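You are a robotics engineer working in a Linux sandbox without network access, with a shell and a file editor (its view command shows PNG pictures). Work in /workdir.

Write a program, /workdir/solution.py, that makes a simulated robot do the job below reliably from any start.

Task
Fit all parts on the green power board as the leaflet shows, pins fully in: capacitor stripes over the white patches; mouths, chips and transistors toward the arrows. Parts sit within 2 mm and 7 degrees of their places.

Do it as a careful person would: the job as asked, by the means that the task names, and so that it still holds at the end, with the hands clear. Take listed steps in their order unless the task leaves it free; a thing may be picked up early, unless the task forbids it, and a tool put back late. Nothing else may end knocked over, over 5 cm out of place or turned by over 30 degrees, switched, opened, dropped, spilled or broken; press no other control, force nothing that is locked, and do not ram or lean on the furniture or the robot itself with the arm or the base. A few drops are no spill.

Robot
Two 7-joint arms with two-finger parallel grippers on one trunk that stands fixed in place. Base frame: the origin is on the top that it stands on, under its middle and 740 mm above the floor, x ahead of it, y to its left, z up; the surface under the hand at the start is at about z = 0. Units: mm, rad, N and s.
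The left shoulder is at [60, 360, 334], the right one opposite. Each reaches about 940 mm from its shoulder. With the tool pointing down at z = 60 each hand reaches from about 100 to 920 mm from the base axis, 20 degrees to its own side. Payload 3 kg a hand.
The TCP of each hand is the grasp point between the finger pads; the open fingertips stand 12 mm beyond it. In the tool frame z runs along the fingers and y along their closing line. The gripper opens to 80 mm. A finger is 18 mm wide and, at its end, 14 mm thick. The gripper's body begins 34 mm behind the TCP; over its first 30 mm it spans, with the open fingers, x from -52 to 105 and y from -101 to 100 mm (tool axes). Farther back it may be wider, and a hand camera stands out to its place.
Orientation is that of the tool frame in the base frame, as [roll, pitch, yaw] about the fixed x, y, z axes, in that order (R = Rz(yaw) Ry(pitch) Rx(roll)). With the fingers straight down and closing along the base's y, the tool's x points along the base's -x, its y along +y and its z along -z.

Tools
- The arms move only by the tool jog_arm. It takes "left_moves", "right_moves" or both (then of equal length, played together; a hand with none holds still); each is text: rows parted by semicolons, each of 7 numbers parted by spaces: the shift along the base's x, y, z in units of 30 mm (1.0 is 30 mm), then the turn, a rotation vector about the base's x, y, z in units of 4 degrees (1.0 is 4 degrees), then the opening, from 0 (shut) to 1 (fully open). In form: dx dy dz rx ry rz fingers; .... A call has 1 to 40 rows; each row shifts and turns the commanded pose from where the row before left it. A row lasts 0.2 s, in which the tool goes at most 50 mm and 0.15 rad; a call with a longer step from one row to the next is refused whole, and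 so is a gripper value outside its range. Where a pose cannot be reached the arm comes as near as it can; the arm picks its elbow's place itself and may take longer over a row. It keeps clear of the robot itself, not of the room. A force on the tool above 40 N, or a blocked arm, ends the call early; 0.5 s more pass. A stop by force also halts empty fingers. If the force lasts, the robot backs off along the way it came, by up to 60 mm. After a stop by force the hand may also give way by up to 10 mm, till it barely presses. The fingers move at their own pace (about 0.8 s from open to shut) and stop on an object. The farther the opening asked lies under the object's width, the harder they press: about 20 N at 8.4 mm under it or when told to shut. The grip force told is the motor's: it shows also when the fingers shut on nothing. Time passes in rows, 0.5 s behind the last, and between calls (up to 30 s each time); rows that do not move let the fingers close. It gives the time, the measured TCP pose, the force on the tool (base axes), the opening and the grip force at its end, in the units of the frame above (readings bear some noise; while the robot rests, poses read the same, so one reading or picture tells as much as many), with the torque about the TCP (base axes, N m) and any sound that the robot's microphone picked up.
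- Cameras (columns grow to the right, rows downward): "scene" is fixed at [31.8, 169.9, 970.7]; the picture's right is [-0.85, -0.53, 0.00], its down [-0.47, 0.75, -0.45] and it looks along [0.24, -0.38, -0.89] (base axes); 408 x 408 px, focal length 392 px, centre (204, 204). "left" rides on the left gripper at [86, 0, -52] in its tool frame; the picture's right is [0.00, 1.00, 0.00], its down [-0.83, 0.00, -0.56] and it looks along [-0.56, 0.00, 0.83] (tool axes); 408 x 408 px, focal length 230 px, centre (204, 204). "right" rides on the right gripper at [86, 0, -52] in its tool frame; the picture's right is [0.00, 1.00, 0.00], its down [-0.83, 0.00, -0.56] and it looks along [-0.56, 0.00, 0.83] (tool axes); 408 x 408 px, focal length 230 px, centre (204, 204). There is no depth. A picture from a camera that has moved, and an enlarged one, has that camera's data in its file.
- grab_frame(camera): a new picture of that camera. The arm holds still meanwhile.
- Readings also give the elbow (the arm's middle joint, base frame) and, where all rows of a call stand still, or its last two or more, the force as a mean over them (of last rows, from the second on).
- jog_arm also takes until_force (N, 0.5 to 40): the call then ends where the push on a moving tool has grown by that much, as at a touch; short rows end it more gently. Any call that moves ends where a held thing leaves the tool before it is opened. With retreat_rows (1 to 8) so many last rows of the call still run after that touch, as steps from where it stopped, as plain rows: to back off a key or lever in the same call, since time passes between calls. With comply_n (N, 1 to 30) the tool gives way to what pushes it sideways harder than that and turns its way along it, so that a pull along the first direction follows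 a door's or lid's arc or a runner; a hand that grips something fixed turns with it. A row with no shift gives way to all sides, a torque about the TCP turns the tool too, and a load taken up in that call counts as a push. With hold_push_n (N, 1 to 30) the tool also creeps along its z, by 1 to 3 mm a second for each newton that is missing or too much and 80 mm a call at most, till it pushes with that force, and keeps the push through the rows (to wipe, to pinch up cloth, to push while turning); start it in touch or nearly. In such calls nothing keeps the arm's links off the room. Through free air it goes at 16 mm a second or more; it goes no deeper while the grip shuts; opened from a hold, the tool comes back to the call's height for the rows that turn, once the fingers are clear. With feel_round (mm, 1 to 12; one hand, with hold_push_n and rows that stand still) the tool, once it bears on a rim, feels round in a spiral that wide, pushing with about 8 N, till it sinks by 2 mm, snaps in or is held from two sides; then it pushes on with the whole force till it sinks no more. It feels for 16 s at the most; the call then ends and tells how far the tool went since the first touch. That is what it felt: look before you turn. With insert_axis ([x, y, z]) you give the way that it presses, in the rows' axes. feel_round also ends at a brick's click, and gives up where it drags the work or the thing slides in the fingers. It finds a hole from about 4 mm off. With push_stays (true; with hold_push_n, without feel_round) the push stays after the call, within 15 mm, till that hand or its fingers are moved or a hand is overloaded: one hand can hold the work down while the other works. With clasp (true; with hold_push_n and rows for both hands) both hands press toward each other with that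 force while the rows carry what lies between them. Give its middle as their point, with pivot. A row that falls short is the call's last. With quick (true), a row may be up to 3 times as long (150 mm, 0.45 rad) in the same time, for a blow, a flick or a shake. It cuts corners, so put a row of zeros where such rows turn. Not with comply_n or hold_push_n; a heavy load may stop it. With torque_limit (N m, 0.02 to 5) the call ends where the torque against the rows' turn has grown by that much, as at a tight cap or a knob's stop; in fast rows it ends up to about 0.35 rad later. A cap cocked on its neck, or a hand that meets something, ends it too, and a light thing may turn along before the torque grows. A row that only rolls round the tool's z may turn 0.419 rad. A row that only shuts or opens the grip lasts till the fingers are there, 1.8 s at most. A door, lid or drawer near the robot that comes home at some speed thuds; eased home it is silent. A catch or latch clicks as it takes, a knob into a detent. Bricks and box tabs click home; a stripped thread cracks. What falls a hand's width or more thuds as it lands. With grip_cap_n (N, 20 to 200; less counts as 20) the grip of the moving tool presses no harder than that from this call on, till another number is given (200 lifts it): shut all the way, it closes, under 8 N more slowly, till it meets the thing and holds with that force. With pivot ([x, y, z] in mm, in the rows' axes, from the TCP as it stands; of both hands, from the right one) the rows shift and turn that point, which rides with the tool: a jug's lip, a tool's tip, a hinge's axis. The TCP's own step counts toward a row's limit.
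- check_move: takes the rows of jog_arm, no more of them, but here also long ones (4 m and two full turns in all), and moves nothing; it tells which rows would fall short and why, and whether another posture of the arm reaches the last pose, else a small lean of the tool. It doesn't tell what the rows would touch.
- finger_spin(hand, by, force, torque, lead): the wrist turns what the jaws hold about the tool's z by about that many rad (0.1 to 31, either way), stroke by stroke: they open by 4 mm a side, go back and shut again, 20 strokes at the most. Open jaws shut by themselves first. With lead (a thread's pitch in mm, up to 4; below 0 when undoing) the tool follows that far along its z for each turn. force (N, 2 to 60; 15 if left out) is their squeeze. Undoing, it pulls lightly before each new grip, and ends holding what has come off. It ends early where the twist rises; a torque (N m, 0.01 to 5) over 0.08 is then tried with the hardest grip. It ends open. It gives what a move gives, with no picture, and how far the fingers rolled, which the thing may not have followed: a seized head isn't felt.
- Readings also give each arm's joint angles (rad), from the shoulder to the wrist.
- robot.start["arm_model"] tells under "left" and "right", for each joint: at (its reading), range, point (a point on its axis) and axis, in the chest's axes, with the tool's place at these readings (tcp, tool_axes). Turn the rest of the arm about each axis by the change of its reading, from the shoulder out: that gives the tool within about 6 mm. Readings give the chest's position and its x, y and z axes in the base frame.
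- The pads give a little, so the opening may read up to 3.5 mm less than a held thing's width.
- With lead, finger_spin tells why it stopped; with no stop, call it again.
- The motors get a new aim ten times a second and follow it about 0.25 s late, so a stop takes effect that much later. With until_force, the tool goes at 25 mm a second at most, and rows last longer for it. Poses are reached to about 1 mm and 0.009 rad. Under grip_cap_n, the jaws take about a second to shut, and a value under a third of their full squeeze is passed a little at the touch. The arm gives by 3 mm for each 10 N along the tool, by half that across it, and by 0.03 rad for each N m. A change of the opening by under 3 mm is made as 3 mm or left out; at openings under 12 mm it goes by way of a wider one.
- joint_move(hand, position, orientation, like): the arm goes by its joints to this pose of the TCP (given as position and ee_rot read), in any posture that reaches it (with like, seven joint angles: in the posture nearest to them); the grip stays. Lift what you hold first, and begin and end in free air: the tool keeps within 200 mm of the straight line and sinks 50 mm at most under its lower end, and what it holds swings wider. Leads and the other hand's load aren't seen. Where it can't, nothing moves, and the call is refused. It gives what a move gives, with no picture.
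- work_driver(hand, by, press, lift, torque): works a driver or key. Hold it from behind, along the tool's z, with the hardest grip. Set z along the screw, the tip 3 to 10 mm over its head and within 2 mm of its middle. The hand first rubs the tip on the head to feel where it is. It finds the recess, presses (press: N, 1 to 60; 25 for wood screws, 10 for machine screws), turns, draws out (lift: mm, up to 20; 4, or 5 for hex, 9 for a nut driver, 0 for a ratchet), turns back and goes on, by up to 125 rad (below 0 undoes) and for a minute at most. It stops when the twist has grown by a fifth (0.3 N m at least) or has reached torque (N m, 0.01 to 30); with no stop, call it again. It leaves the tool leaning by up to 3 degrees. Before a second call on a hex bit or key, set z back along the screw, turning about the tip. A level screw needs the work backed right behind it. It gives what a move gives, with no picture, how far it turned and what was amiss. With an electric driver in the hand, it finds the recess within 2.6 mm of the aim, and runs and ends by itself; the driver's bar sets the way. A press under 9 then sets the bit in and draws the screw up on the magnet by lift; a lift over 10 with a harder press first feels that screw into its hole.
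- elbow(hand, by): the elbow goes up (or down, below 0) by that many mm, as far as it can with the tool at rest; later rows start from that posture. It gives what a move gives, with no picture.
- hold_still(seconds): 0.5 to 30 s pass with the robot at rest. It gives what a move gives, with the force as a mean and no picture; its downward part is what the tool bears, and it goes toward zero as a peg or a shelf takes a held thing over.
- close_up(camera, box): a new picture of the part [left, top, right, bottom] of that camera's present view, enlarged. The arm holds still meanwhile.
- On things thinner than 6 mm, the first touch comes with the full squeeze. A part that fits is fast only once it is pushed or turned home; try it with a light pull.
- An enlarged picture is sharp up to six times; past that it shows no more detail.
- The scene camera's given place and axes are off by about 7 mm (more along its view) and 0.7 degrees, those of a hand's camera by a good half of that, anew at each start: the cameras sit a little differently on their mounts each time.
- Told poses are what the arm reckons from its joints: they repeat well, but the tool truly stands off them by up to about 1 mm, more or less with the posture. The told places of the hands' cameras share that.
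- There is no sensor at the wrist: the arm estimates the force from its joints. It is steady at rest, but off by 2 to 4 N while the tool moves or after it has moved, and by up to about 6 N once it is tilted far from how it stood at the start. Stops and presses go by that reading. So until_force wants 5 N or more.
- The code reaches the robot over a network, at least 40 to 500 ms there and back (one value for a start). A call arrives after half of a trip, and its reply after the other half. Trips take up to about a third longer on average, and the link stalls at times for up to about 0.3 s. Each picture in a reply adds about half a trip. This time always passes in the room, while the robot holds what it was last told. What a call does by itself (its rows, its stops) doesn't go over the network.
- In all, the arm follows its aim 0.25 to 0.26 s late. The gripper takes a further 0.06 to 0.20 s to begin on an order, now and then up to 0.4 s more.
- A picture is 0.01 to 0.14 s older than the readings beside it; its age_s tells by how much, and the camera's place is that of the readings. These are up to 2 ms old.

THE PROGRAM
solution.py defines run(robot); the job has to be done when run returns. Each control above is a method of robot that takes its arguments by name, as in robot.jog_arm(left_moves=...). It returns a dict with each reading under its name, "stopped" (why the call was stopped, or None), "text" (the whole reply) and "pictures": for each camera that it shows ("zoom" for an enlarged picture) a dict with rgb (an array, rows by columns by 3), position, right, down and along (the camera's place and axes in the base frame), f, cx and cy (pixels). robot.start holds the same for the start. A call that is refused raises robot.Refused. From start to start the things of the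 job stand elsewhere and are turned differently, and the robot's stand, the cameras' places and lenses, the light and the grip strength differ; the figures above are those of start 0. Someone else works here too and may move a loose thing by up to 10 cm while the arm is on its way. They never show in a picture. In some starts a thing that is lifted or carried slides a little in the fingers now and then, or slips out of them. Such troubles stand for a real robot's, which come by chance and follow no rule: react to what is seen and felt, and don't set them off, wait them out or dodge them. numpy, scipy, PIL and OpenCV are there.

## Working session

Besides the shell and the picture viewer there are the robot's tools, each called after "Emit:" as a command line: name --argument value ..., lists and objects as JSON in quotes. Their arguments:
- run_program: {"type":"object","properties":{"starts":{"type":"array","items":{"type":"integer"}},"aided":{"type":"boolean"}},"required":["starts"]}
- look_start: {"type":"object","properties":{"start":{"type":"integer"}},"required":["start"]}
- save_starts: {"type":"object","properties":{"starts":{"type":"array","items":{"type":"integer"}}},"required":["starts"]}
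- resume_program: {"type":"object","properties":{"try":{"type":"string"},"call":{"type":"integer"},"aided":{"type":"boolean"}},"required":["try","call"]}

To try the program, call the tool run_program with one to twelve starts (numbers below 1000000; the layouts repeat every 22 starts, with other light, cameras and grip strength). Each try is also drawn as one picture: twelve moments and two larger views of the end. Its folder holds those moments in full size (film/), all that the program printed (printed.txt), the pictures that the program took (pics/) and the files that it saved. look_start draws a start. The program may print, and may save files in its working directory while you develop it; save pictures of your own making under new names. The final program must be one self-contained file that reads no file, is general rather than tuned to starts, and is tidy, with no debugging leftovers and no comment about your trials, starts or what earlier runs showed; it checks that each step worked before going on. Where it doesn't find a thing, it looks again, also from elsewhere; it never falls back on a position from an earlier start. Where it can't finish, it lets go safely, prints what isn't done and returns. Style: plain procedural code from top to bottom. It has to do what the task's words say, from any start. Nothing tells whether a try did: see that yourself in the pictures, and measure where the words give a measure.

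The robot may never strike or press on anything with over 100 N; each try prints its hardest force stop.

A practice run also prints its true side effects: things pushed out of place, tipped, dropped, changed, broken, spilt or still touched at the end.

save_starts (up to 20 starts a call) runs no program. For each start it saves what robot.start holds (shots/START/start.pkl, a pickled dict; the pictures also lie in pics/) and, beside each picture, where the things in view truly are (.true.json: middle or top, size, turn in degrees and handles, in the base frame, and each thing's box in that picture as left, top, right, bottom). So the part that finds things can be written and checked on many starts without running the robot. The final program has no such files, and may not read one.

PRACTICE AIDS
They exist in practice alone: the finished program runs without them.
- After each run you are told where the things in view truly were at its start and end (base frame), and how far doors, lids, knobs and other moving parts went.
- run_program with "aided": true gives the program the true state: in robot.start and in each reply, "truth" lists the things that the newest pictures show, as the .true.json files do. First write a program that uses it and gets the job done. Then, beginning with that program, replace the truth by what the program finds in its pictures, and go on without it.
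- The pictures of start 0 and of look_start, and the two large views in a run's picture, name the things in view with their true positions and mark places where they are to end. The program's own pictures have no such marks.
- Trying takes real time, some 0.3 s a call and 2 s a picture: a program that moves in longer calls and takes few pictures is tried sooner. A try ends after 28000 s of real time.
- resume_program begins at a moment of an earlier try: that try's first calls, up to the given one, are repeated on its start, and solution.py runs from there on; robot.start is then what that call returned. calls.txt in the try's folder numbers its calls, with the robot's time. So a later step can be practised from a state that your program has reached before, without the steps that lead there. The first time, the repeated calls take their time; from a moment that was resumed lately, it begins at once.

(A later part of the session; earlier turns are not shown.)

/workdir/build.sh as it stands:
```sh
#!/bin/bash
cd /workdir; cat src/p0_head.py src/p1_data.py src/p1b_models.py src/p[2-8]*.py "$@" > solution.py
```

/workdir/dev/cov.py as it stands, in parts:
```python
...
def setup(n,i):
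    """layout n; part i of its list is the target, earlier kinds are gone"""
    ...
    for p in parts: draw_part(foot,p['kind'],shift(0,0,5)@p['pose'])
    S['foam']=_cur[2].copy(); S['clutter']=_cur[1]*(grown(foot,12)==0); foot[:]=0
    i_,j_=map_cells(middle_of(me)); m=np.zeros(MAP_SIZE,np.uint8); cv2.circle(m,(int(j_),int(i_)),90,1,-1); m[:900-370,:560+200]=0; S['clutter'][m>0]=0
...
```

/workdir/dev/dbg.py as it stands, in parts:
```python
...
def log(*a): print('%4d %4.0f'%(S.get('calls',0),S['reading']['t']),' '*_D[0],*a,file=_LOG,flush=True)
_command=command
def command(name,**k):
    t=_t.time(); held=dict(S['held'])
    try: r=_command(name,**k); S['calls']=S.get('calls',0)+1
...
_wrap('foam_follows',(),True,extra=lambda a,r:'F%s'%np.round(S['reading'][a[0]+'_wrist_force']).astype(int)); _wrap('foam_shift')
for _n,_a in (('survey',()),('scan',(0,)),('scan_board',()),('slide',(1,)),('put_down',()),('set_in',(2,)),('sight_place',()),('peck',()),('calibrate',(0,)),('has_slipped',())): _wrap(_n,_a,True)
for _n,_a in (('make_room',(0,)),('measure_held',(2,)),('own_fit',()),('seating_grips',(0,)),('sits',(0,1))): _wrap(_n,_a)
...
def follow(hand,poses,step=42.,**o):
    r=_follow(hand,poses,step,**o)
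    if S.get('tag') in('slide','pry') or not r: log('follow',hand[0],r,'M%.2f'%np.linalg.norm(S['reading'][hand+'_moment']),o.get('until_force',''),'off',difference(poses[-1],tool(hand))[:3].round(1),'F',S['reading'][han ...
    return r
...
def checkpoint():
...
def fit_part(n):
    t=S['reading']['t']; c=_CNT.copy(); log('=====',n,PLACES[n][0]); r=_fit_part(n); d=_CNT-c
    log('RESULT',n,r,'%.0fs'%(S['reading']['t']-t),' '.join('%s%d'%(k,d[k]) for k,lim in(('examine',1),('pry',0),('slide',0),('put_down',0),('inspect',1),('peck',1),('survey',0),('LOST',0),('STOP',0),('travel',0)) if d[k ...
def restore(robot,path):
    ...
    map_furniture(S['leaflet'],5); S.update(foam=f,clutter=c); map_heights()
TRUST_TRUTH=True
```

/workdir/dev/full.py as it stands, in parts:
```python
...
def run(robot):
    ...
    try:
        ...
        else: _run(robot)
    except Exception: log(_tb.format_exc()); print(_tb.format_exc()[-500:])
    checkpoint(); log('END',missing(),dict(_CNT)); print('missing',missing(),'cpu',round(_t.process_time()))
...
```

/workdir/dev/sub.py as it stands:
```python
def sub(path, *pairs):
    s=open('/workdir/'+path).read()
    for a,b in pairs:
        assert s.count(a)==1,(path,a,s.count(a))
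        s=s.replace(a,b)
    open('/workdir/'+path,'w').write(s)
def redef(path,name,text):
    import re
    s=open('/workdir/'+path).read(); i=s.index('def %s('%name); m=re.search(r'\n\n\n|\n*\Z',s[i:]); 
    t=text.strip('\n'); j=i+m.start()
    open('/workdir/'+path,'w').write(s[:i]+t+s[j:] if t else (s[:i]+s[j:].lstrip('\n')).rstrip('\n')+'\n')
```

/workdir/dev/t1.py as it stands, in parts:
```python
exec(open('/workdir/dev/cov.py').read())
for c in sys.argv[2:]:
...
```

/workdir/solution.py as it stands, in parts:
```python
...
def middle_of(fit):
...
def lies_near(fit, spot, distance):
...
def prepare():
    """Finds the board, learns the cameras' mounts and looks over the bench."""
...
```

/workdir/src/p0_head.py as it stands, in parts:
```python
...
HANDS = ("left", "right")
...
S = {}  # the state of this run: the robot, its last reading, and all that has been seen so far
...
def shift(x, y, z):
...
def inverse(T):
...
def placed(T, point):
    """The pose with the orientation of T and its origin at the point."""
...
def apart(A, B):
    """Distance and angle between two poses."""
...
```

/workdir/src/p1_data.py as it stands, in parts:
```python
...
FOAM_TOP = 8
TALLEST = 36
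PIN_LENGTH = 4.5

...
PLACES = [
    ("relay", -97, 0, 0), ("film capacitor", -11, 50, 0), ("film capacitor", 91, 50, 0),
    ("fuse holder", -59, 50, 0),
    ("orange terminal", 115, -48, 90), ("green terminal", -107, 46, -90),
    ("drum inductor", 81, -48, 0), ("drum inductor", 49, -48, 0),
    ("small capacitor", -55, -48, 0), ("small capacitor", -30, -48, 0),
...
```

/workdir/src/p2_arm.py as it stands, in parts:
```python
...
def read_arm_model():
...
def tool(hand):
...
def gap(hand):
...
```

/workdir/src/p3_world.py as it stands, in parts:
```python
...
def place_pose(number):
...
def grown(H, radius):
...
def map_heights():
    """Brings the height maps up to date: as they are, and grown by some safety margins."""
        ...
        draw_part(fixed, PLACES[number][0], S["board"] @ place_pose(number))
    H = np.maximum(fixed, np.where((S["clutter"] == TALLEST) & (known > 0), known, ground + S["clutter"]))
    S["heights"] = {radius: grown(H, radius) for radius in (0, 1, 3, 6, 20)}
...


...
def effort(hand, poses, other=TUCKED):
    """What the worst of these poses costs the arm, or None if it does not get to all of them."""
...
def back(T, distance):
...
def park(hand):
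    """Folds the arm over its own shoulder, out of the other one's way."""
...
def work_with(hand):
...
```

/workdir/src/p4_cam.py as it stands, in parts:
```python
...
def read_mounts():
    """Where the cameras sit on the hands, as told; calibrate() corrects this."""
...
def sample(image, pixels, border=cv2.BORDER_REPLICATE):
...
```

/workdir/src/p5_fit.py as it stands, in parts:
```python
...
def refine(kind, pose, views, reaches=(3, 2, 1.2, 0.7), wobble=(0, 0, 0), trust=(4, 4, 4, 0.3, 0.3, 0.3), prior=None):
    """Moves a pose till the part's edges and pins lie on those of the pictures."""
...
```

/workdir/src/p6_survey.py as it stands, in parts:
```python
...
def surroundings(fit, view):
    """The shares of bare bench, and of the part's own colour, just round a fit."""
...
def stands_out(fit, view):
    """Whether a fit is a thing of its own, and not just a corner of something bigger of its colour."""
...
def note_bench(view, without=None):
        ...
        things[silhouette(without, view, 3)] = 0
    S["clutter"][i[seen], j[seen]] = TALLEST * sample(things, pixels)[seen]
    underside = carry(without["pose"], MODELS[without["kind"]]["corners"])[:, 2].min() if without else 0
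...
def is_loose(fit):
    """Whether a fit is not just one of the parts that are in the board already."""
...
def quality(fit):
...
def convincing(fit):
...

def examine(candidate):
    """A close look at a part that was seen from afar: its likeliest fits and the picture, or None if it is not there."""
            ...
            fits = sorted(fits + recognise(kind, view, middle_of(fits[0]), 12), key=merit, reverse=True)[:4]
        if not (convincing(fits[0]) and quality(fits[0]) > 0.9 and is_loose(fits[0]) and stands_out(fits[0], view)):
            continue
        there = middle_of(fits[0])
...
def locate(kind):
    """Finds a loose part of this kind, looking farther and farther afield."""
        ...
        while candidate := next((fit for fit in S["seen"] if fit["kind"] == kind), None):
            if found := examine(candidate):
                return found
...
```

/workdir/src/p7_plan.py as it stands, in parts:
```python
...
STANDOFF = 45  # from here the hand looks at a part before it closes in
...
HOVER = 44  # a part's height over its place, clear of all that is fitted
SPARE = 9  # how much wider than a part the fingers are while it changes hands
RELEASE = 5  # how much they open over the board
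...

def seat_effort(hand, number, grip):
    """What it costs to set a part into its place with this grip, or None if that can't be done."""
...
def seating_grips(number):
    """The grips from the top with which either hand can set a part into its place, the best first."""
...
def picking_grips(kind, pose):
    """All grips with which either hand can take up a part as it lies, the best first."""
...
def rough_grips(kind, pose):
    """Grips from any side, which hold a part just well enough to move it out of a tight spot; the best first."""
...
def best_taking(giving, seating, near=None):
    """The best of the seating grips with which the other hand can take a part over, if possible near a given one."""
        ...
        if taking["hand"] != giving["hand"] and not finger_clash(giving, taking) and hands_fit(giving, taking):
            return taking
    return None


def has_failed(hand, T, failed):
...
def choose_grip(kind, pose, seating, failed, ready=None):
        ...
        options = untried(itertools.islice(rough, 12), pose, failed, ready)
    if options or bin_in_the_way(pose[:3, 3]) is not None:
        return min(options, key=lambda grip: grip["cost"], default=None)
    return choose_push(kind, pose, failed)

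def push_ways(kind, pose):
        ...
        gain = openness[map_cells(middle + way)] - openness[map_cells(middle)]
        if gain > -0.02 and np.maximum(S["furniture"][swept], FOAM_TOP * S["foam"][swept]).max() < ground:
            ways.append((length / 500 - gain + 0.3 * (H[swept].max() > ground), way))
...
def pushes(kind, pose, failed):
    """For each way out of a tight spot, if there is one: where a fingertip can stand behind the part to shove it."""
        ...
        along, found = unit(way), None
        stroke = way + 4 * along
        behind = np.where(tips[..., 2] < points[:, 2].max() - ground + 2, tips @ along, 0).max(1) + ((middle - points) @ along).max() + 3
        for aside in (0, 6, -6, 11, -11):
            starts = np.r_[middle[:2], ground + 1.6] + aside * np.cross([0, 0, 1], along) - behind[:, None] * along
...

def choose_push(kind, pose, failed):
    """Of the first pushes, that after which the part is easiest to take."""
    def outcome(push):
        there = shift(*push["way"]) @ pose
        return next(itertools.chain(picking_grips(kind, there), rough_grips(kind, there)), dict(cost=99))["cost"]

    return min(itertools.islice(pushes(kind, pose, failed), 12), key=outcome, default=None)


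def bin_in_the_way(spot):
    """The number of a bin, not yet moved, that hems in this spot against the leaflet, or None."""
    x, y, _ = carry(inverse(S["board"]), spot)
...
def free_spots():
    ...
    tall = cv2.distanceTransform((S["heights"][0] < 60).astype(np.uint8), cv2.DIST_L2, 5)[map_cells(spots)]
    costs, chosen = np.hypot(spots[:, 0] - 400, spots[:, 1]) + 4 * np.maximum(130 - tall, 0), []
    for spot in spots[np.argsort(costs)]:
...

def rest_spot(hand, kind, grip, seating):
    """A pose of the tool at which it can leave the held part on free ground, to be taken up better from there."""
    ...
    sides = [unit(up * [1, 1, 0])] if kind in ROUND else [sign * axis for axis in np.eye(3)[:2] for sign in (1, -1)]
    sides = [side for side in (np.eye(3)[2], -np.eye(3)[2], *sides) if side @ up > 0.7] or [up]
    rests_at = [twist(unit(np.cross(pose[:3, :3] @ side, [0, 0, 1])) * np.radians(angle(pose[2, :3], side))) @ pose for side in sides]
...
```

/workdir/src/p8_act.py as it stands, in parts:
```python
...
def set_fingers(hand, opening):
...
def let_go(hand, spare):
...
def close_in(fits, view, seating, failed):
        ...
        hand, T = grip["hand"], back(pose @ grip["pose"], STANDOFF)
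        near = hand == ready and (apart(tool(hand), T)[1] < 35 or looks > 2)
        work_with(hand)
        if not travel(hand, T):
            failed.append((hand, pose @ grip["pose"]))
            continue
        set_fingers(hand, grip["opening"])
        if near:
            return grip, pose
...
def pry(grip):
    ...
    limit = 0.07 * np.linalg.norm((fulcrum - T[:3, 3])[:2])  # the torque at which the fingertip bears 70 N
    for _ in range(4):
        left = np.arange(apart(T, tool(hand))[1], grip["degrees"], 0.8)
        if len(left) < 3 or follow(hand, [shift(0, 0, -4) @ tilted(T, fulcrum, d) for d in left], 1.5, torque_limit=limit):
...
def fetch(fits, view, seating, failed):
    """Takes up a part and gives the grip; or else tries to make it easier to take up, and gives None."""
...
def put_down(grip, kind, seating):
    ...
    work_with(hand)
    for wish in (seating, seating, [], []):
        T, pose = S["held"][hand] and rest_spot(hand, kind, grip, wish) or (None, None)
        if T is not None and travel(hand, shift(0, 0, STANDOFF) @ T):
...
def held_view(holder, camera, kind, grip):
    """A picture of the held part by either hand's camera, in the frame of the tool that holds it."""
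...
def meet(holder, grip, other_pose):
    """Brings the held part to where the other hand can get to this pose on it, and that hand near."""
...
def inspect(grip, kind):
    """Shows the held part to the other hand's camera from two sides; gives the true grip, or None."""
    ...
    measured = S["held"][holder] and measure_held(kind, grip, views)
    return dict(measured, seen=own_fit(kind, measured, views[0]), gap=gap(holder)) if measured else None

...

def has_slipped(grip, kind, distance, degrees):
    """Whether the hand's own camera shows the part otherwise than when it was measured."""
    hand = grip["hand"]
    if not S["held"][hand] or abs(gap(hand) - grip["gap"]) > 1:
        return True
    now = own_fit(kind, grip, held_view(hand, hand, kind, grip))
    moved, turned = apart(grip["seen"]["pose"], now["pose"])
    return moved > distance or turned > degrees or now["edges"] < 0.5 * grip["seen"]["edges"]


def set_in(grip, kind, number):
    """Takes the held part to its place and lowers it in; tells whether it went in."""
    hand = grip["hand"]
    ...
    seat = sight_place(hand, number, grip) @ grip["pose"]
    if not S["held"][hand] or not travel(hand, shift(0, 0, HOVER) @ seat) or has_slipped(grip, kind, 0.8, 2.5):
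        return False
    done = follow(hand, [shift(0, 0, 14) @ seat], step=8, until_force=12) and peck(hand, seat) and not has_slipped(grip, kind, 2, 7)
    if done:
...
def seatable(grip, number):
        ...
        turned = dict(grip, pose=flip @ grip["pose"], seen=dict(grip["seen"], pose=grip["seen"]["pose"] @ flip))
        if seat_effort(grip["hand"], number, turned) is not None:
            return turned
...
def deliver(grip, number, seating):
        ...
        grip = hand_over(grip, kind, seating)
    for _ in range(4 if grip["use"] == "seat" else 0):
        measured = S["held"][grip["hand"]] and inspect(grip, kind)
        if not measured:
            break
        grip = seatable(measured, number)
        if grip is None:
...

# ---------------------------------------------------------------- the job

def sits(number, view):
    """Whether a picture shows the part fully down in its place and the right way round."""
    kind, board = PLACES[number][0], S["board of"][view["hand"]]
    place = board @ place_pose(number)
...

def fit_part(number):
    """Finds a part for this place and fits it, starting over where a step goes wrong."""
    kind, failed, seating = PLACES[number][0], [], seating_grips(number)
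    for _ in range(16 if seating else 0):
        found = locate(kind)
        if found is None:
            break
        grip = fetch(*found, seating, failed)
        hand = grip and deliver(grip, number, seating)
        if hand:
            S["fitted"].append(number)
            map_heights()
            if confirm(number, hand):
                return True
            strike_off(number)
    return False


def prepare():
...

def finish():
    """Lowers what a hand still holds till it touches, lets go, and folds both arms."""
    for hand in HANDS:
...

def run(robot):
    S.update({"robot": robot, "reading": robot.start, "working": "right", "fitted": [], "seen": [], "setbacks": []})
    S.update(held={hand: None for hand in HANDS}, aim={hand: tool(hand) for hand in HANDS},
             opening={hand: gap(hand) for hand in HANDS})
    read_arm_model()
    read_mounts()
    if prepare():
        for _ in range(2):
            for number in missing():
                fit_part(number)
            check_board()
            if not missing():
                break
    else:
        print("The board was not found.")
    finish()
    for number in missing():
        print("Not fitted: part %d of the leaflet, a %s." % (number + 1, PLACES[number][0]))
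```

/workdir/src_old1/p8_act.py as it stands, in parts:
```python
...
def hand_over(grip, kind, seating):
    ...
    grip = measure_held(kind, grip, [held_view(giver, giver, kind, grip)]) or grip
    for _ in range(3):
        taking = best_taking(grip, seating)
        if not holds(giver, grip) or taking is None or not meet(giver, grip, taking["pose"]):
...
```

View /workdir/v/a.png

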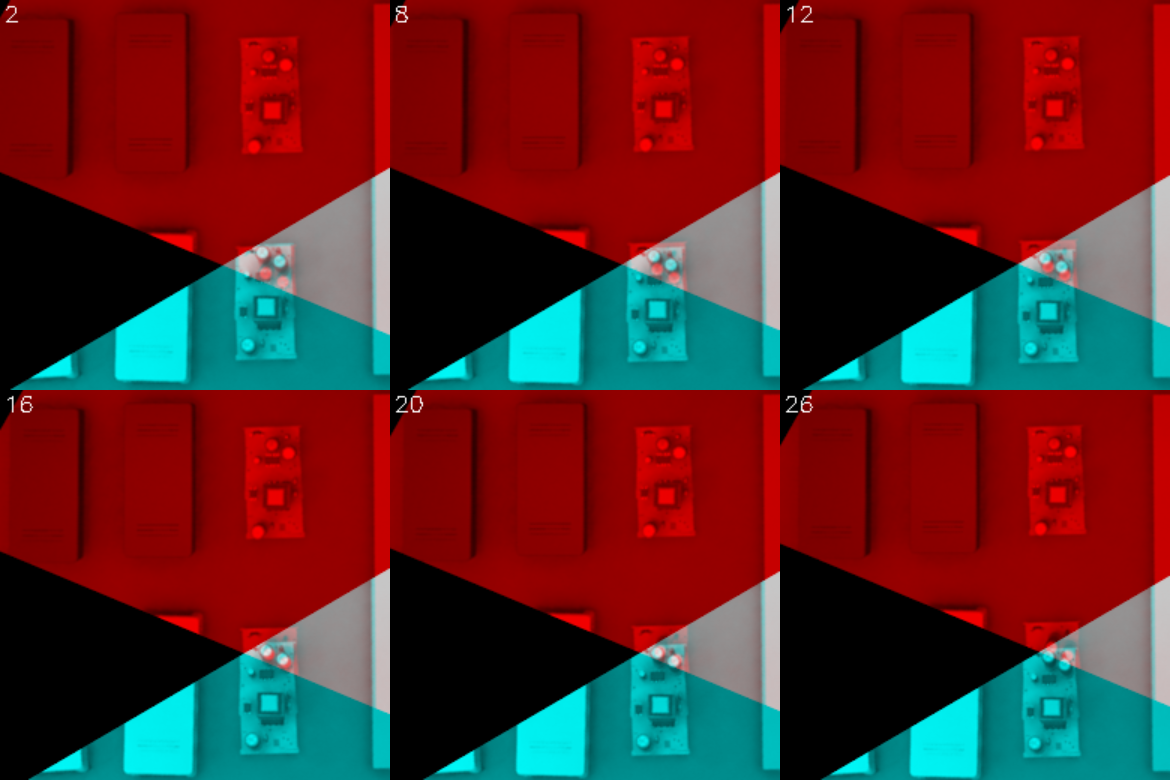

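```bash
cd /workdir; cat > /tmp/ed4.py <<'EOF'
import sys; sys.path.insert(0,'/workdir/dev')
from sub import *
sub('src/p1_data.py',('TALLEST = 36\n','TALLEST = 36  # the height of the tallest part, and of whatever hasn\'t been seen\nCLUTTER = 22  # the height of the other loose things on the bench\n'))
sub('src/p3_world.py',('(S["clutter"] == TALLEST) & (known > 0)','(S["clutter"] >= CLUTTER) & (known > 0)'))
sub('src/p6_survey.py',('= TALLEST * sample(things, pixels)[seen]','= CLUTTER * sample(things, pixels)[seen]'))
sub('dev/cov.py',("S['clutter']=_cur[1]*(grown(foot,12)==0)","S['clutter']=np.minimum(_cur[1],CLUTTER)*(grown(foot,12)==0)"))
sub('src/p7_plan.py',('gain > -0.02 and','gain > 0.02 and'))
redef('src/p7_plan.py','choose_push','''
def choose_push(kind, pose, failed):
    """Of the first pushes, that after which the part is easiest to take; if all else has been tried, any of them."""
    options = []
    for option in itertools.islice(pushes(kind, pose, failed), 10):
        there = shift(*option["way"]) @ pose
        grip = next(itertools.chain(picking_grips(kind, there), rough_grips(kind, there)), None)
        if grip or sum(apart(pose, other)[0] < 8 for other in S["setbacks"]) > 2:
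            options.append(dict(option, cost=grip["cost"] if grip else 99))
    return min(options, key=lambda option: option["cost"], default=None)
''')
EOF
python3 /tmp/ed4.py
export OMP_NUM_THREADS=1; (timeout 550 python3 dev/t1.py x 0:12 14:12 19:4  > /tmp/a.txt 2>&1 &  timeout 550 python3 dev/t1.py x 11:4 9:11 14:16 10:1 21:9 > /tmp/b.txt 2>&1; wait); cat /tmp/a.txt /tmp/b.txt
```

```text
0:12 control card [  99. -540.    4.] [ 203. -221.    4.] r push c6.6 (9s) way[-22. -82.] op80 lean53 -> r moveR c6.6 (2s)
14:12 control card [  98. -540.    4.] [ 303. -222.    4.] r push c5.4 (8s) way[-22. -82.] op80 lean53 -> r moveR c5.4 (1s)
19:4 orange terminal [   7. -503.    7.] [ 316. -263.    7.] r push c4.0 (8s) way[-74. -43.] op80 lean53 -> r move c8.0 (0s)
11:4 orange terminal [ 198. -351.    7.] [ 114. -122.    7.] None (2s)
9:11 small capacitor [491. 533.   8.] [-471.  170.    8.] l push c6.9 (14s) way[-20.  35.] op80 lean33 -> l moveR c6.9 (2s)
14:16 large capacitor [ 506. -606.   12.] [369. 186.  12.] r push c1.0 (4s) way[-13. -22.] op80 lean33 -> r move c5.0 (1s)
10:1 film capacitor [ 125. -176.    5.] [ -61. -195.    5.] l push c1.5 (7s) way[-30.  52.] op80 lean0 -> l hand over c2.7 (0s)
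21:9 small capacitor [315. 444.   8.] [-480.   48.    8.] l hand over c3.8 (1s)
```

```bash
cd /workdir; cat > /tmp/ed5.py <<'EOF'
import sys; sys.path.insert(0,'/workdir/dev')
from sub import *
redef('src/p7_plan.py','seat_effort','''
def seat_effort(hand, number, grip, margin=1):
    """What it costs to set a part into its place with this grip, or None if that can't be done."""
    seat = S["board"] @ place_pose(number) @ grip["pose"]
    if seat[2, 2] > -0.78 or hand_room(seat, grip["width"] + RELEASE - 1 + margin, margin) < 0.2 + margin:
        return None
    work = effort(hand, [seat, shift(0, 0, HOVER) @ seat])
    return None if work is None else work + 0.5 * (hand_room(seat, grip["width"] + RELEASE, 3) < 2.5)
''')
sub('src/p7_plan.py',('@ along).max() + 3\n','@ along).max() + 4\n'),('stroke = way + 4 * along','stroke = way + 5 * along'),
('def rest_spot(hand, kind, grip, seating):','def rest_spot(hand, kind, grip, seating, anyhow):'),
('if side @ up > 0.7] or [up]','if side @ up > 0.7 and not anyhow] or [up]'),
('+ 4 * np.maximum(130 - tall, 0), []','+ 4 * np.maximum(130 - tall, 0) + 2 * np.maximum(280 - spots[:, 0], 0), []'))
sub('src/p6_survey.py',('def examine(candidate):','def examine(candidate, wary=True):'),
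('''        if not (convincing(fits[0]) and quality(fits[0]) > 0.9 and is_loose(fits[0]) and stands_out(fits[0], view)):
''','''        least = 1.25 if wary and surroundings(fits[0], view)[0] < 0.5 else 0.9
        if not (convincing(fits[0]) and quality(fits[0]) > least and is_loose(fits[0]) and stands_out(fits[0], view)):
'''),('if found := examine(candidate):','if found := examine(candidate, stage < 3):'))
sub('src/p8_act.py',
('''        near = hand == ready and (apart(tool(hand), T)[1] < 35 or looks > 2)
        work_with(hand)
''','''        near = hand == ready and apart(tool(hand), T)[1] < 35 or looks > 2 or grip["use"] == "push"
        work_with(hand)
        if grip["opening"] < S["opening"][hand]:
            set_fingers(hand, grip["opening"])
'''),
('''        set_fingers(hand, grip["opening"])
        if near:''','''        if grip["opening"] > S["opening"][hand]:
            set_fingers(hand, grip["opening"])
        if near:'''),
('''    for wish in (seating, seating, [], []):
        T, pose = S["held"][hand] and rest_spot(hand, kind, grip, wish) or (None, None)''','''    for attempt in range(5):
        T, pose = S["held"][hand] and rest_spot(hand, kind, grip, seating * (attempt < 2), attempt > 2) or (None, None)'''),
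('''    for _ in range(4):
        if taking is None or not meet(''','''    for _ in range(3):
        if taking is None or not meet('''),
('''                    return taking
''','''                    return taking
                seating = [other for other in seating if np.dot(apart(other["pose"], taking["pose"]), (1, 0.2)) > 4]
                taking = best_taking(grip, seating, taking["pose"])
'''),
('own_fit(kind, measured, views[0])','own_fit(kind, inverse(measured["pose"]), views[0])'),
('if seat_effort(grip["hand"], number, turned) is not None:','if seat_effort(grip["hand"], number, turned, 0) is not None:'),
)
redef('src/p8_act.py','own_fit','''
def own_fit(kind, guess, view):
    """The part's pose in the hand as that hand's camera alone has it."""
    return refine(kind, guess, [view], (2, 1.2, 0.7), trust=(0.5, 0.5, 0.5, 0.02, 0.02, 0.02))
''')
redef('src/p8_act.py','has_slipped','''
def has_slipped(grip, kind, distance, degrees):
    """Whether the fingers' gap or the hand's own camera shows the part otherwise than when it was measured."""
    hand = grip["hand"]
    if not S["held"][hand] or abs(gap(hand) - grip["gap"]) > 1:
        return True
    if grip["steady"]:
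        return False
    now = own_fit(kind, grip["seen"]["pose"], held_view(hand, hand, kind, grip))
    moved, turned = apart(grip["seen"]["pose"], now["pose"])
    return moved > distance or turned > degrees or now["edges"] < 0.4 * grip["seen"]["edges"]
''')
sub('src/p8_act.py',('has_slipped(grip, kind, 0.8, 2.5)','has_slipped(grip, kind, 1.2, 3.5)'),('has_slipped(grip, kind, 2, 7)','has_slipped(grip, kind, 2.5, 8)'),
('''    for _ in range(4 if grip["use"] == "seat" else 0):
        measured = S["held"][grip["hand"]] and inspect(grip, kind)
        if not measured:
            break
''','''    for attempt in range(4 if grip["use"] == "seat" else 0):
        measured = S["held"][grip["hand"]] and inspect(grip, kind)
        if not measured:
            break
        measured["steady"] = attempt > 0 and np.less(apart(measured["pose"], grip["pose"]), (0.8, 2.5)).all()
'''))
redef('src/p8_act.py','fit_part','''
def fit_part(number):
    """Finds a part for this place and fits it, starting over where a step goes wrong."""
    kind, failed, seating = PLACES[number][0], [], seating_grips(number)
    for _ in range(14 if seating else 0):
        found = S["reading"]["t"] < TIME_LIMIT and locate(kind)
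        if not found:
            break
        grip = fetch(*found, seating, failed)
        hand = grip and deliver(grip, number, seating)
        if hand:
            S["fitted"].append(number)
            map_heights()
            if confirm(number, hand):
                return True
            strike_off(number)
    return False
''')
redef('src/p8_act.py','finish','''
def clear_hands():
    """Lowers what a hand still holds till it touches, lets go, and folds both arms."""
    for hand in HANDS:
        if S["held"][hand]:
            follow(hand, [placed(tool(hand), [*tool(hand)[:2, 3], 15])], step=4, until_force=7)
            let_go(hand, SPARE)
            follow(hand, [back(S["aim"][hand], STANDOFF)], step=15)
        park(hand)


def safely(step, *arguments):
    """Does a step; if it breaks off, says so and frees the hands."""
    try:
        return step(*arguments)
    except (S["robot"].Refused, ArithmeticError, LookupError, RuntimeError, TypeError, ValueError, cv2.error) as error:
        print("A step broke off: %r" % error)
        clear_hands()
        return None
''')
redef('src/p8_act.py','run','''
def run(robot):
    S.update({"robot": robot, "reading": robot.start, "fitted": [], "seen": [], "setbacks": [], "bins aside": [0, 0]})
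    S.update(held={hand: None for hand in HANDS}, aim={hand: tool(hand) for hand in HANDS},
             opening={hand: gap(hand) for hand in HANDS}, working="right")
    read_arm_model()
    read_mounts()
    if safely(prepare) or safely(prepare):
        for _ in range(3):
            for number in missing():
                safely(fit_part, number)
            safely(check_board)
            if not missing() or S["reading"]["t"] > TIME_LIMIT:
                break
    else:
        print("The board was not found.")
    for index in np.flatnonzero(S["bins aside"]):
        safely(shift_bin, index, 0)
    clear_hands()
    for number in missing():
        print("Not fitted: part %d of the leaflet, a %s." % (number + 1, PLACES[number][0]))
''')
sub('src/p8_act.py',('''# ---------------------------------------------------------------- the job
''','''# ---------------------------------------------------------------- the job

TIME_LIMIT = 4500  # s; after this no new attempt is begun

'''))
sub('dev/dbg.py',("('slide',(1,))","('push',(1,)),('shift_bin',(0,1))"),("in('slide','pry')","in('push','pry','shift_bin')"),("('slide',0)","('push',0),('shift_bin',0),('make_room',0)"),
("def command(name,**k):\n","class Cap(BaseException): pass\n_T0=_t.time(); CAP=85*60\ndef command(name,**k):\n    if _t.time()-_T0>CAP: raise Cap()\n"),
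("TRUST_TRUTH=True\n","""TRUST_TRUTH=True
_safely=safely
def safely(step,*a):
    def g(*a):
        try: return step(*a)
        except Exception: log('EXC',_tb.format_exc()); _CNT['EXC']+=1; raise
    return _safely(g,*a)
"""))
sub('dev/full.py',("            finish()\n","            clear_hands()\n"),("    except Exception: log(","    except Cap: log('CAP'); print('cap')\n    except Exception: log("))
EOF
python3 /tmp/ed5.py; sed -n 60,223p src/p4_cam.py
```

```text
        if "heights" in S and headroom(np.linspace(target, eye, 12)[3:], 0) < 0:
            continue
        for heading, lean in itertools.product(range(0, 360, 30), (0, 20, 45)):
            T = turn("z", heading) @ turn("y", lean) @ DOWN
            T = placed(T, eye - T[:3, :3] @ S["mount"][hand][:3, 3])
            off = angle((T @ S["mount"][hand])[:3, 2], unit(target - eye))
            work = effort(hand, [T]) if off < 30 and hand_is_clear(hand, T, 20) else None
            if work is not None:
                found.append((work + off / 40 + lean / 100 + 0.2 * np.abs(posture(hand, T) - joints(hand)).max(), T))
    return sorted(found, key=lambda item: item[0])


def look(target, radius, stands):
    """A picture of a point from the first of these distances and elevations that a camera gets to, or None."""
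    for distance, elevation in stands:
        options = [(cost + 0.7 * (hand != S["working"]), hand, T) for hand in HANDS if not S["held"][hand]
                   for cost, T in viewpoints(hand, np.asarray(target, float), distance, elevation)[:2]]
        for cost, hand, T in sorted(options, key=lambda item: item[0]):
            if cost < 4.5:
                work_with(hand)
                if travel(hand, T):
                    return photograph(hand, target, radius)
    return None


# ---------------------------------------------------------------- finding the board

def holes(numbers):
    """The holes of these places that show as light rings, in the board's frame."""
    pins = [carry(place_pose(n), [*pin, 0]) for n in numbers for pin in PINS[PLACES[n][0]]
            if not (PLACES[n][0] in ("small capacitor", "large capacitor") and pin[1] < 0)]
    return np.array(pins)


def find_rings(view, middle, radius):
    """The solder rings that a picture shows on the board's level, around a point."""
    steps = np.arange(-radius, radius, 0.25)
    x, y = np.meshgrid(middle[0] + steps, middle[1] + steps, indexing="ij")
    flat = sample(view["rgb"][..., 0], project(view, np.stack([x, y, np.full_like(x, BOARD_TOP)], -1)))
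    r = np.hypot(*np.mgrid[-14:15, -14:15]) / 4
    ring = cv2.GaussianBlur(((r > 1.1) & (r < 2.3)).astype(np.float32), (0, 0), 1.4)
    match = cv2.matchTemplate(flat, ring, cv2.TM_CCOEFF_NORMED)
    strong = (match > 0.62) & (cv2.matchTemplate(flat, ring, cv2.TM_CCOEFF) > 1000) & (match == grown(match, 10))
    found = []
    for i, j in np.argwhere(strong[1:-1, 1:-1]) + 1:
        fine = [(a - c) / (2 * (a - 2 * b + c) - 1e-9) for a, b, c in (match[i - 1:i + 2, j], match[i, j - 1:j + 2])]
        found.append([x[i + 14, 0] + fine[0] / 4, y[0, j + 14] + fine[1] / 4, BOARD_TOP])
    return np.array(found).reshape(-1, 3)


def pair_up(expected, rings, reach, tolerance, scales=(1,)):
    """Indices of the holes and rings that agree, after the common shift and scale on which most of them do."""
    found = [((), ())]
    for scale in scales if len(rings) else ():
        offsets = (rings + (scale - 1) * (rings - rings.mean(0)))[None, :, :2] - expected[:, None, :2]
        i, j = np.nonzero(np.linalg.norm(offsets, axis=2) < reach)
        if len(i):
            near = np.linalg.norm(offsets[i, j][:, None] - offsets[i, j], axis=2) < tolerance
            best = near[np.argmax(near.sum(1) - np.linalg.norm(offsets[i, j], axis=1) / (2 * reach))]
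            found.append((i[best], j[best]))
    return max(found, key=lambda pairs: len(pairs[0]))


def board_from_rings(rings, guess, reach):
    """The board's pose that explains the most rings, and their number."""
    pattern = holes(range(len(PLACES)))
    poses = [guess @ turn("z", flip + degrees) for flip in (0, 180) for degrees in np.arange(-4, 4.1, 1)]
    i, j = max((pair_up(carry(T, pattern), rings, reach, 1.5, (1, 0.98, 1.02)) for T in poses),
               key=lambda pairs: len(pairs[0]))
    if len(i) < 3:
        return guess, 0
    a, b = (p[:, 0] + 1j * p[:, 1] for p in (pattern[i], rings[j]))
    spin = np.angle(np.vdot(a - a.mean(), b - b.mean()))
    middle = b.mean() - np.exp(1j * spin) * a.mean()
    return shift(middle.real, middle.imag, 0) @ turn("z", np.degrees(spin)), len(i)


def green_plates(view):
    """Rough poses of the green patches in a picture, those of the board's size first."""
    r, g, b = np.moveaxis(cv2.GaussianBlur(view["rgb"], (0, 0), 1), 2, 0)
    green = cv2.morphologyEx(((g > 1.2 * r) & (g > 1.12 * b)).astype(np.uint8), cv2.MORPH_CLOSE, np.ones((5, 5)))
    plates = []
    for outline in cv2.findContours(green, cv2.RETR_EXTERNAL, cv2.CHAIN_APPROX_NONE)[0]:
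        middle, (length, width), degrees = cv2.minAreaRect(
            on_level(view, outline[:, 0], BOARD_TOP)[:, :2].astype(np.float32))
        if length < width:
            length, width, degrees = width, length, degrees + 90
        misfit = abs(length - 244) + abs(width - 141)
        if misfit < 90:
            plates.append((misfit, shift(*middle, 0) @ turn("z", degrees)))
    return [T for _, T in sorted(plates, key=lambda plate: plate[0])]


def find_board():
    for x, y in ((310, -130), (310, -330), (310, 100), (310, -530), (450, -130), (310, 350)):
        view = look([x, y, 0], 440, [(440, 90), (440, 75)])
        for guess in green_plates(view)[:2] if view else []:
            middle = guess[:3, 3] + [0, 0, BOARD_TOP]
            rings = find_rings(photograph(view["hand"], middle, 145), middle, 150)
            board, count = board_from_rings(rings, guess, 25)
            if count >= 15:
                S["board"] = board
                return True
    return False


def calibrate(hand):
    """Finds the camera's true mount and colour cast, and the board as this arm reckons it."""
    work_with(hand)
    shoulder = S["arms"][hand]["point"][0]
    spots = carry(S["board"], [(x, 0, BOARD_TOP) for x in range(-70, 71, 20)])
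    spot = min(spots, key=lambda p: abs(np.linalg.norm((p - shoulder)[:2]) - 480))
    stands = [(cost + extra, T) for distance, elevation, extra in ((190, 90, 0), (180, 65, 0), (230, 55, 0.7), (300, 50, 1.5))
              for cost, T in viewpoints(hand, spot, distance, elevation)]
    pattern, sightings, whites, tried = holes(range(len(PLACES))), [], [], []
    patches = carry(S["board"], [(x, -10, BOARD_TOP) for x in (-56, -53, -50, -18, -15, -12)])
    while stands and len(sightings) < 4 and len(tried) < 9:
        _, T = min(stands, key=lambda stand: stand[0] - min([apart(stand[1], P)[1] for P in tried] + [90]) / 20)
        tried.append(T)
        if not travel(hand, T):
            continue
        view = photograph(hand, spot, 95)
        rings = find_rings(view, spot, 130)
        i, j = pair_up(carry(S["board"], pattern), rings, 20, 2.5, np.arange(0.93, 1.08, 0.0175))
        if len(i) >= 10:
            sightings.append((view, pattern[i], project(view, rings[j])))
            moved = (rings[j] - carry(S["board"], pattern[i])).mean(0)
            whites += list(sample(view["rgb"], project(view, patches + moved)[None], cv2.BORDER_CONSTANT)[0])
    if len(sightings) < 3:
        return False

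    def misfit(x):
        board, mount = S["board"] @ twist([0, 0, x[3] / 100], x[:3]), S["mount"][hand] @ twist(x[7:10] / 100, x[4:7])
        errors = [x[2:3], x[4:7] * 0.02, x[7:10] * 0.15, x[10:] * 0.6]
        for (view, points, pixels), wobble in zip(sightings, x[10:].reshape(-1, 6)):
            camera = view["tool"] @ twist(wobble[3:] / 400, wobble[:3]) @ mount
            errors.append((project(dict(view, camera=camera), carry(board, points)) - pixels).ravel() * 170 / view["f"])
        return np.concatenate(errors)

    x = least_squares(misfit, np.zeros(10 + 6 * len(sightings)), loss="soft_l1", f_scale=0.2).x
    S["mount"][hand] = S["mount"][hand] @ twist(x[7:10] / 100, x[4:7])
    S["board of"][hand] = S["board"] @ twist([0, 0, x[3] / 100], [x[0], x[1], 0])
    whites = np.array([w for w in whites if w.min() > 90 and w.max() < 250]).reshape(-1, 3)
    if len(whites):
        white = np.median(whites / whites.mean(1, keepdims=True), axis=0)
        S["balance"][hand] = np.clip(1 / white, 0.8, 1.25)
    return True


def find_leaflet(views):
    """The leaflet's pose in the board's frame: that in which its edges best part paper from bare mat."""
    half, slope = LEAFLET[0], carry(turn("x", LEAFLET[2]), [0, 1, 0])
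    rim = [([x, 0, 0], [0, -1, 0]) for x in range(15 - half, half, 15)]
    rim += [(slope * up + [side * half, 0, 0], [side, 0, 0]) for side in (1, -1) for up in range(5, 90, 8)]
    points = np.array([[np.add(point, np.multiply(outward, k)) for point, outward in rim] for k in (-6, -2, 2, 6)])

    def contrast(pose):
        there = carry(S["board"] @ pose, points)
        return sum(((-1, -1, 1, 1) @ sample(view["bare"], project(view, there), cv2.BORDER_CONSTANT)).sum() for view in views)

    pose = max((shift(0, y, 0) @ turn("z", degrees) for y in range(170, 321, 5) for degrees in range(-16, 17, 2)), key=contrast)
    pose = max((pose @ shift(x, 0, 0) for x in range(-130, 131, 2)), key=contrast)
    return max((pose @ shift(x, y, 0) @ turn("z", degrees / 2) for x in (-2, 0, 2) for y in range(-4, 5) for degrees in range(-3, 4)),
               key=contrast)
```

```bash
cd /workdir; cat > /tmp/ed6.py <<'EOF'
import sys; sys.path.insert(0,'/workdir/dev')
from sub import *
sub('src/p7_plan.py',('''    if options or bin_in_the_way(pose[:3, 3]) is not None:
        return min(options, key=lambda grip: grip["cost"], default=None)
    return choose_push(kind, pose, failed)''','''    return min(options, key=lambda grip: grip["cost"]) if options else choose_push(kind, pose, failed)'''))
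EOF
python3 /tmp/ed6.py
cat > /tmp/mk.py <<'EOF'
exec(open('/workdir/dev/cov.py').read())
cases={0:[12],1:[9,11],4:[7],8:[4,11],9:[11],10:[1,6],11:[4,17],12:[15,7],14:[12,16],17:[0,2,10],18:[1],19:[4,3]}
out=[]
for n,ii in cases.items():
    t=[]
    for i in ii:
        k,pose,number=setup(n,i); t.append((k,middle_of(dict(kind=k,pose=pose)).round().tolist()))
    out.append((n,S['board'][:2,3].round().tolist(),round(float(np.degrees(np.arctan2(S['board'][1,0],S['board'][0,0]))),1),t))
open('/workdir/dev/hard.py','w').write('HARD=%r\n'%out+'''
TRUST_TRUTH=False; CAP=40*60
def run(robot):
    S.update({"robot": robot, "reading": robot.start, "fitted": [], "seen": [], "setbacks": [], "bins aside": [0, 0]})
    S.update(held={hand: None for hand in HANDS}, aim={hand: tool(hand) for hand in HANDS}, opening={hand: gap(hand) for hand in HANDS}, working="right")
    read_arm_model(); read_mounts()
    try:
        prepare()
        def score(h):
            return np.hypot(*(S['board'][:2,3]-h[1]))+sum(min([np.linalg.norm(middle_of(f)-p) for f in S['seen'] if f['kind']==k]+[60]) for k,p in h[3])/len(h[3])
        h=min(HARD,key=score); log('LAYOUT',h[0],score(h))
        for k,p in h[3]:
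            n=next(n for n in missing() if PLACES[n][0]==k)
            S['seen']=[f for f in S['seen'] if f['kind']!=k or lies_near(f,np.array(p),25) or dict.__setitem__(f,'hide',1) or True]
            mine=[f for f in S['seen'] if f['kind']==k and lies_near(f,np.array(p),25)]
            S['seen']=mine+[f for f in S['seen'] if not any(f is m for m in mine)]
            safely(fit_part,n)
        for index in np.flatnonzero(S["bins aside"]): safely(shift_bin, index, 0)
        clear_hands()
    except Cap: log('CAP'); print('cap')
    except Exception: log(_tb.format_exc()); print(_tb.format_exc()[-500:])
    checkpoint(); log('END',S['fitted'],dict(_CNT)); print('fitted',S['fitted'],'cpu',round(_t.process_time()))
_remember=remember
def remember(kind,pose,first=True): _remember(kind,pose,True)
''')
print(out)
EOF
OMP_NUM_THREADS=1 python3 /tmp/mk.py x; ./build.sh dev/dbg.py dev/hard.py; python3 -m pyflakes solution.py 2>/dev/null | head; python3 -c "
import ast;ast.parse(open('/workdir/solution.py').read())"
```

```text
[(0, [320.0, -337.0], -90.0, [('control card', [121.0, -458.0, 4.0])]), (1, [320.0, -37.0], -90.0, [('small capacitor', [566.0, 256.0, 8.0]), ('small capacitor', [643.0, 230.0, 8.0])]), (4, [320.0, -137.0], -90.0, [('drum inductor', [604.0, -394.0, 8.0])]), (8, [321.0, -237.0], -89.8, [('orange terminal', [172.0, -264.0, 7.0]), ('small capacitor', [572.0, 13.0, 8.0])]), (9, [320.0, 63.0], -90.1, [('small capacitor', [511.0, 498.0, 8.0])]), (10, [320.0, -237.0], -90.0, [('film capacitor', [155.0, -228.0, 5.0]), ('drum inductor', [292.0, -387.0, 15.0])]), (11, [320.0, -237.0], -90.0, [('orange terminal', [198.0, -351.0, 7.0]), ('heat sink', [114.0, -466.0, 6.0])]), (12, [320.0, -38.0], -89.8, [('large capacitor', [569.0, 265.0, 12.0]), ('drum inductor',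 [81.0, -233.0, 8.0])]), (14, [321.0, -237.0], -90.1, [('control card', [120.0, -457.0, 4.0]), ('large capacitor', [518.0, -585.0, 12.0])]), (17, [319.0, 63.0], -90.0, [('relay', [609.0, 326.0, 11.0]), ('film capacitor', [557.0, 343.0, 5.0]), ('small capacitor', [262.0, 205.0, 13.0])]), (18, [320.0, -38.0], -90.1, [('film capacitor', [577.0, 252.0, 5.0])]), (19, [270.0, -187.0], -90.1, [('orange terminal', [81.0, -460.0, 7.0]), ('fuse holder', [481.0, -228.0, 6.0])])]
```

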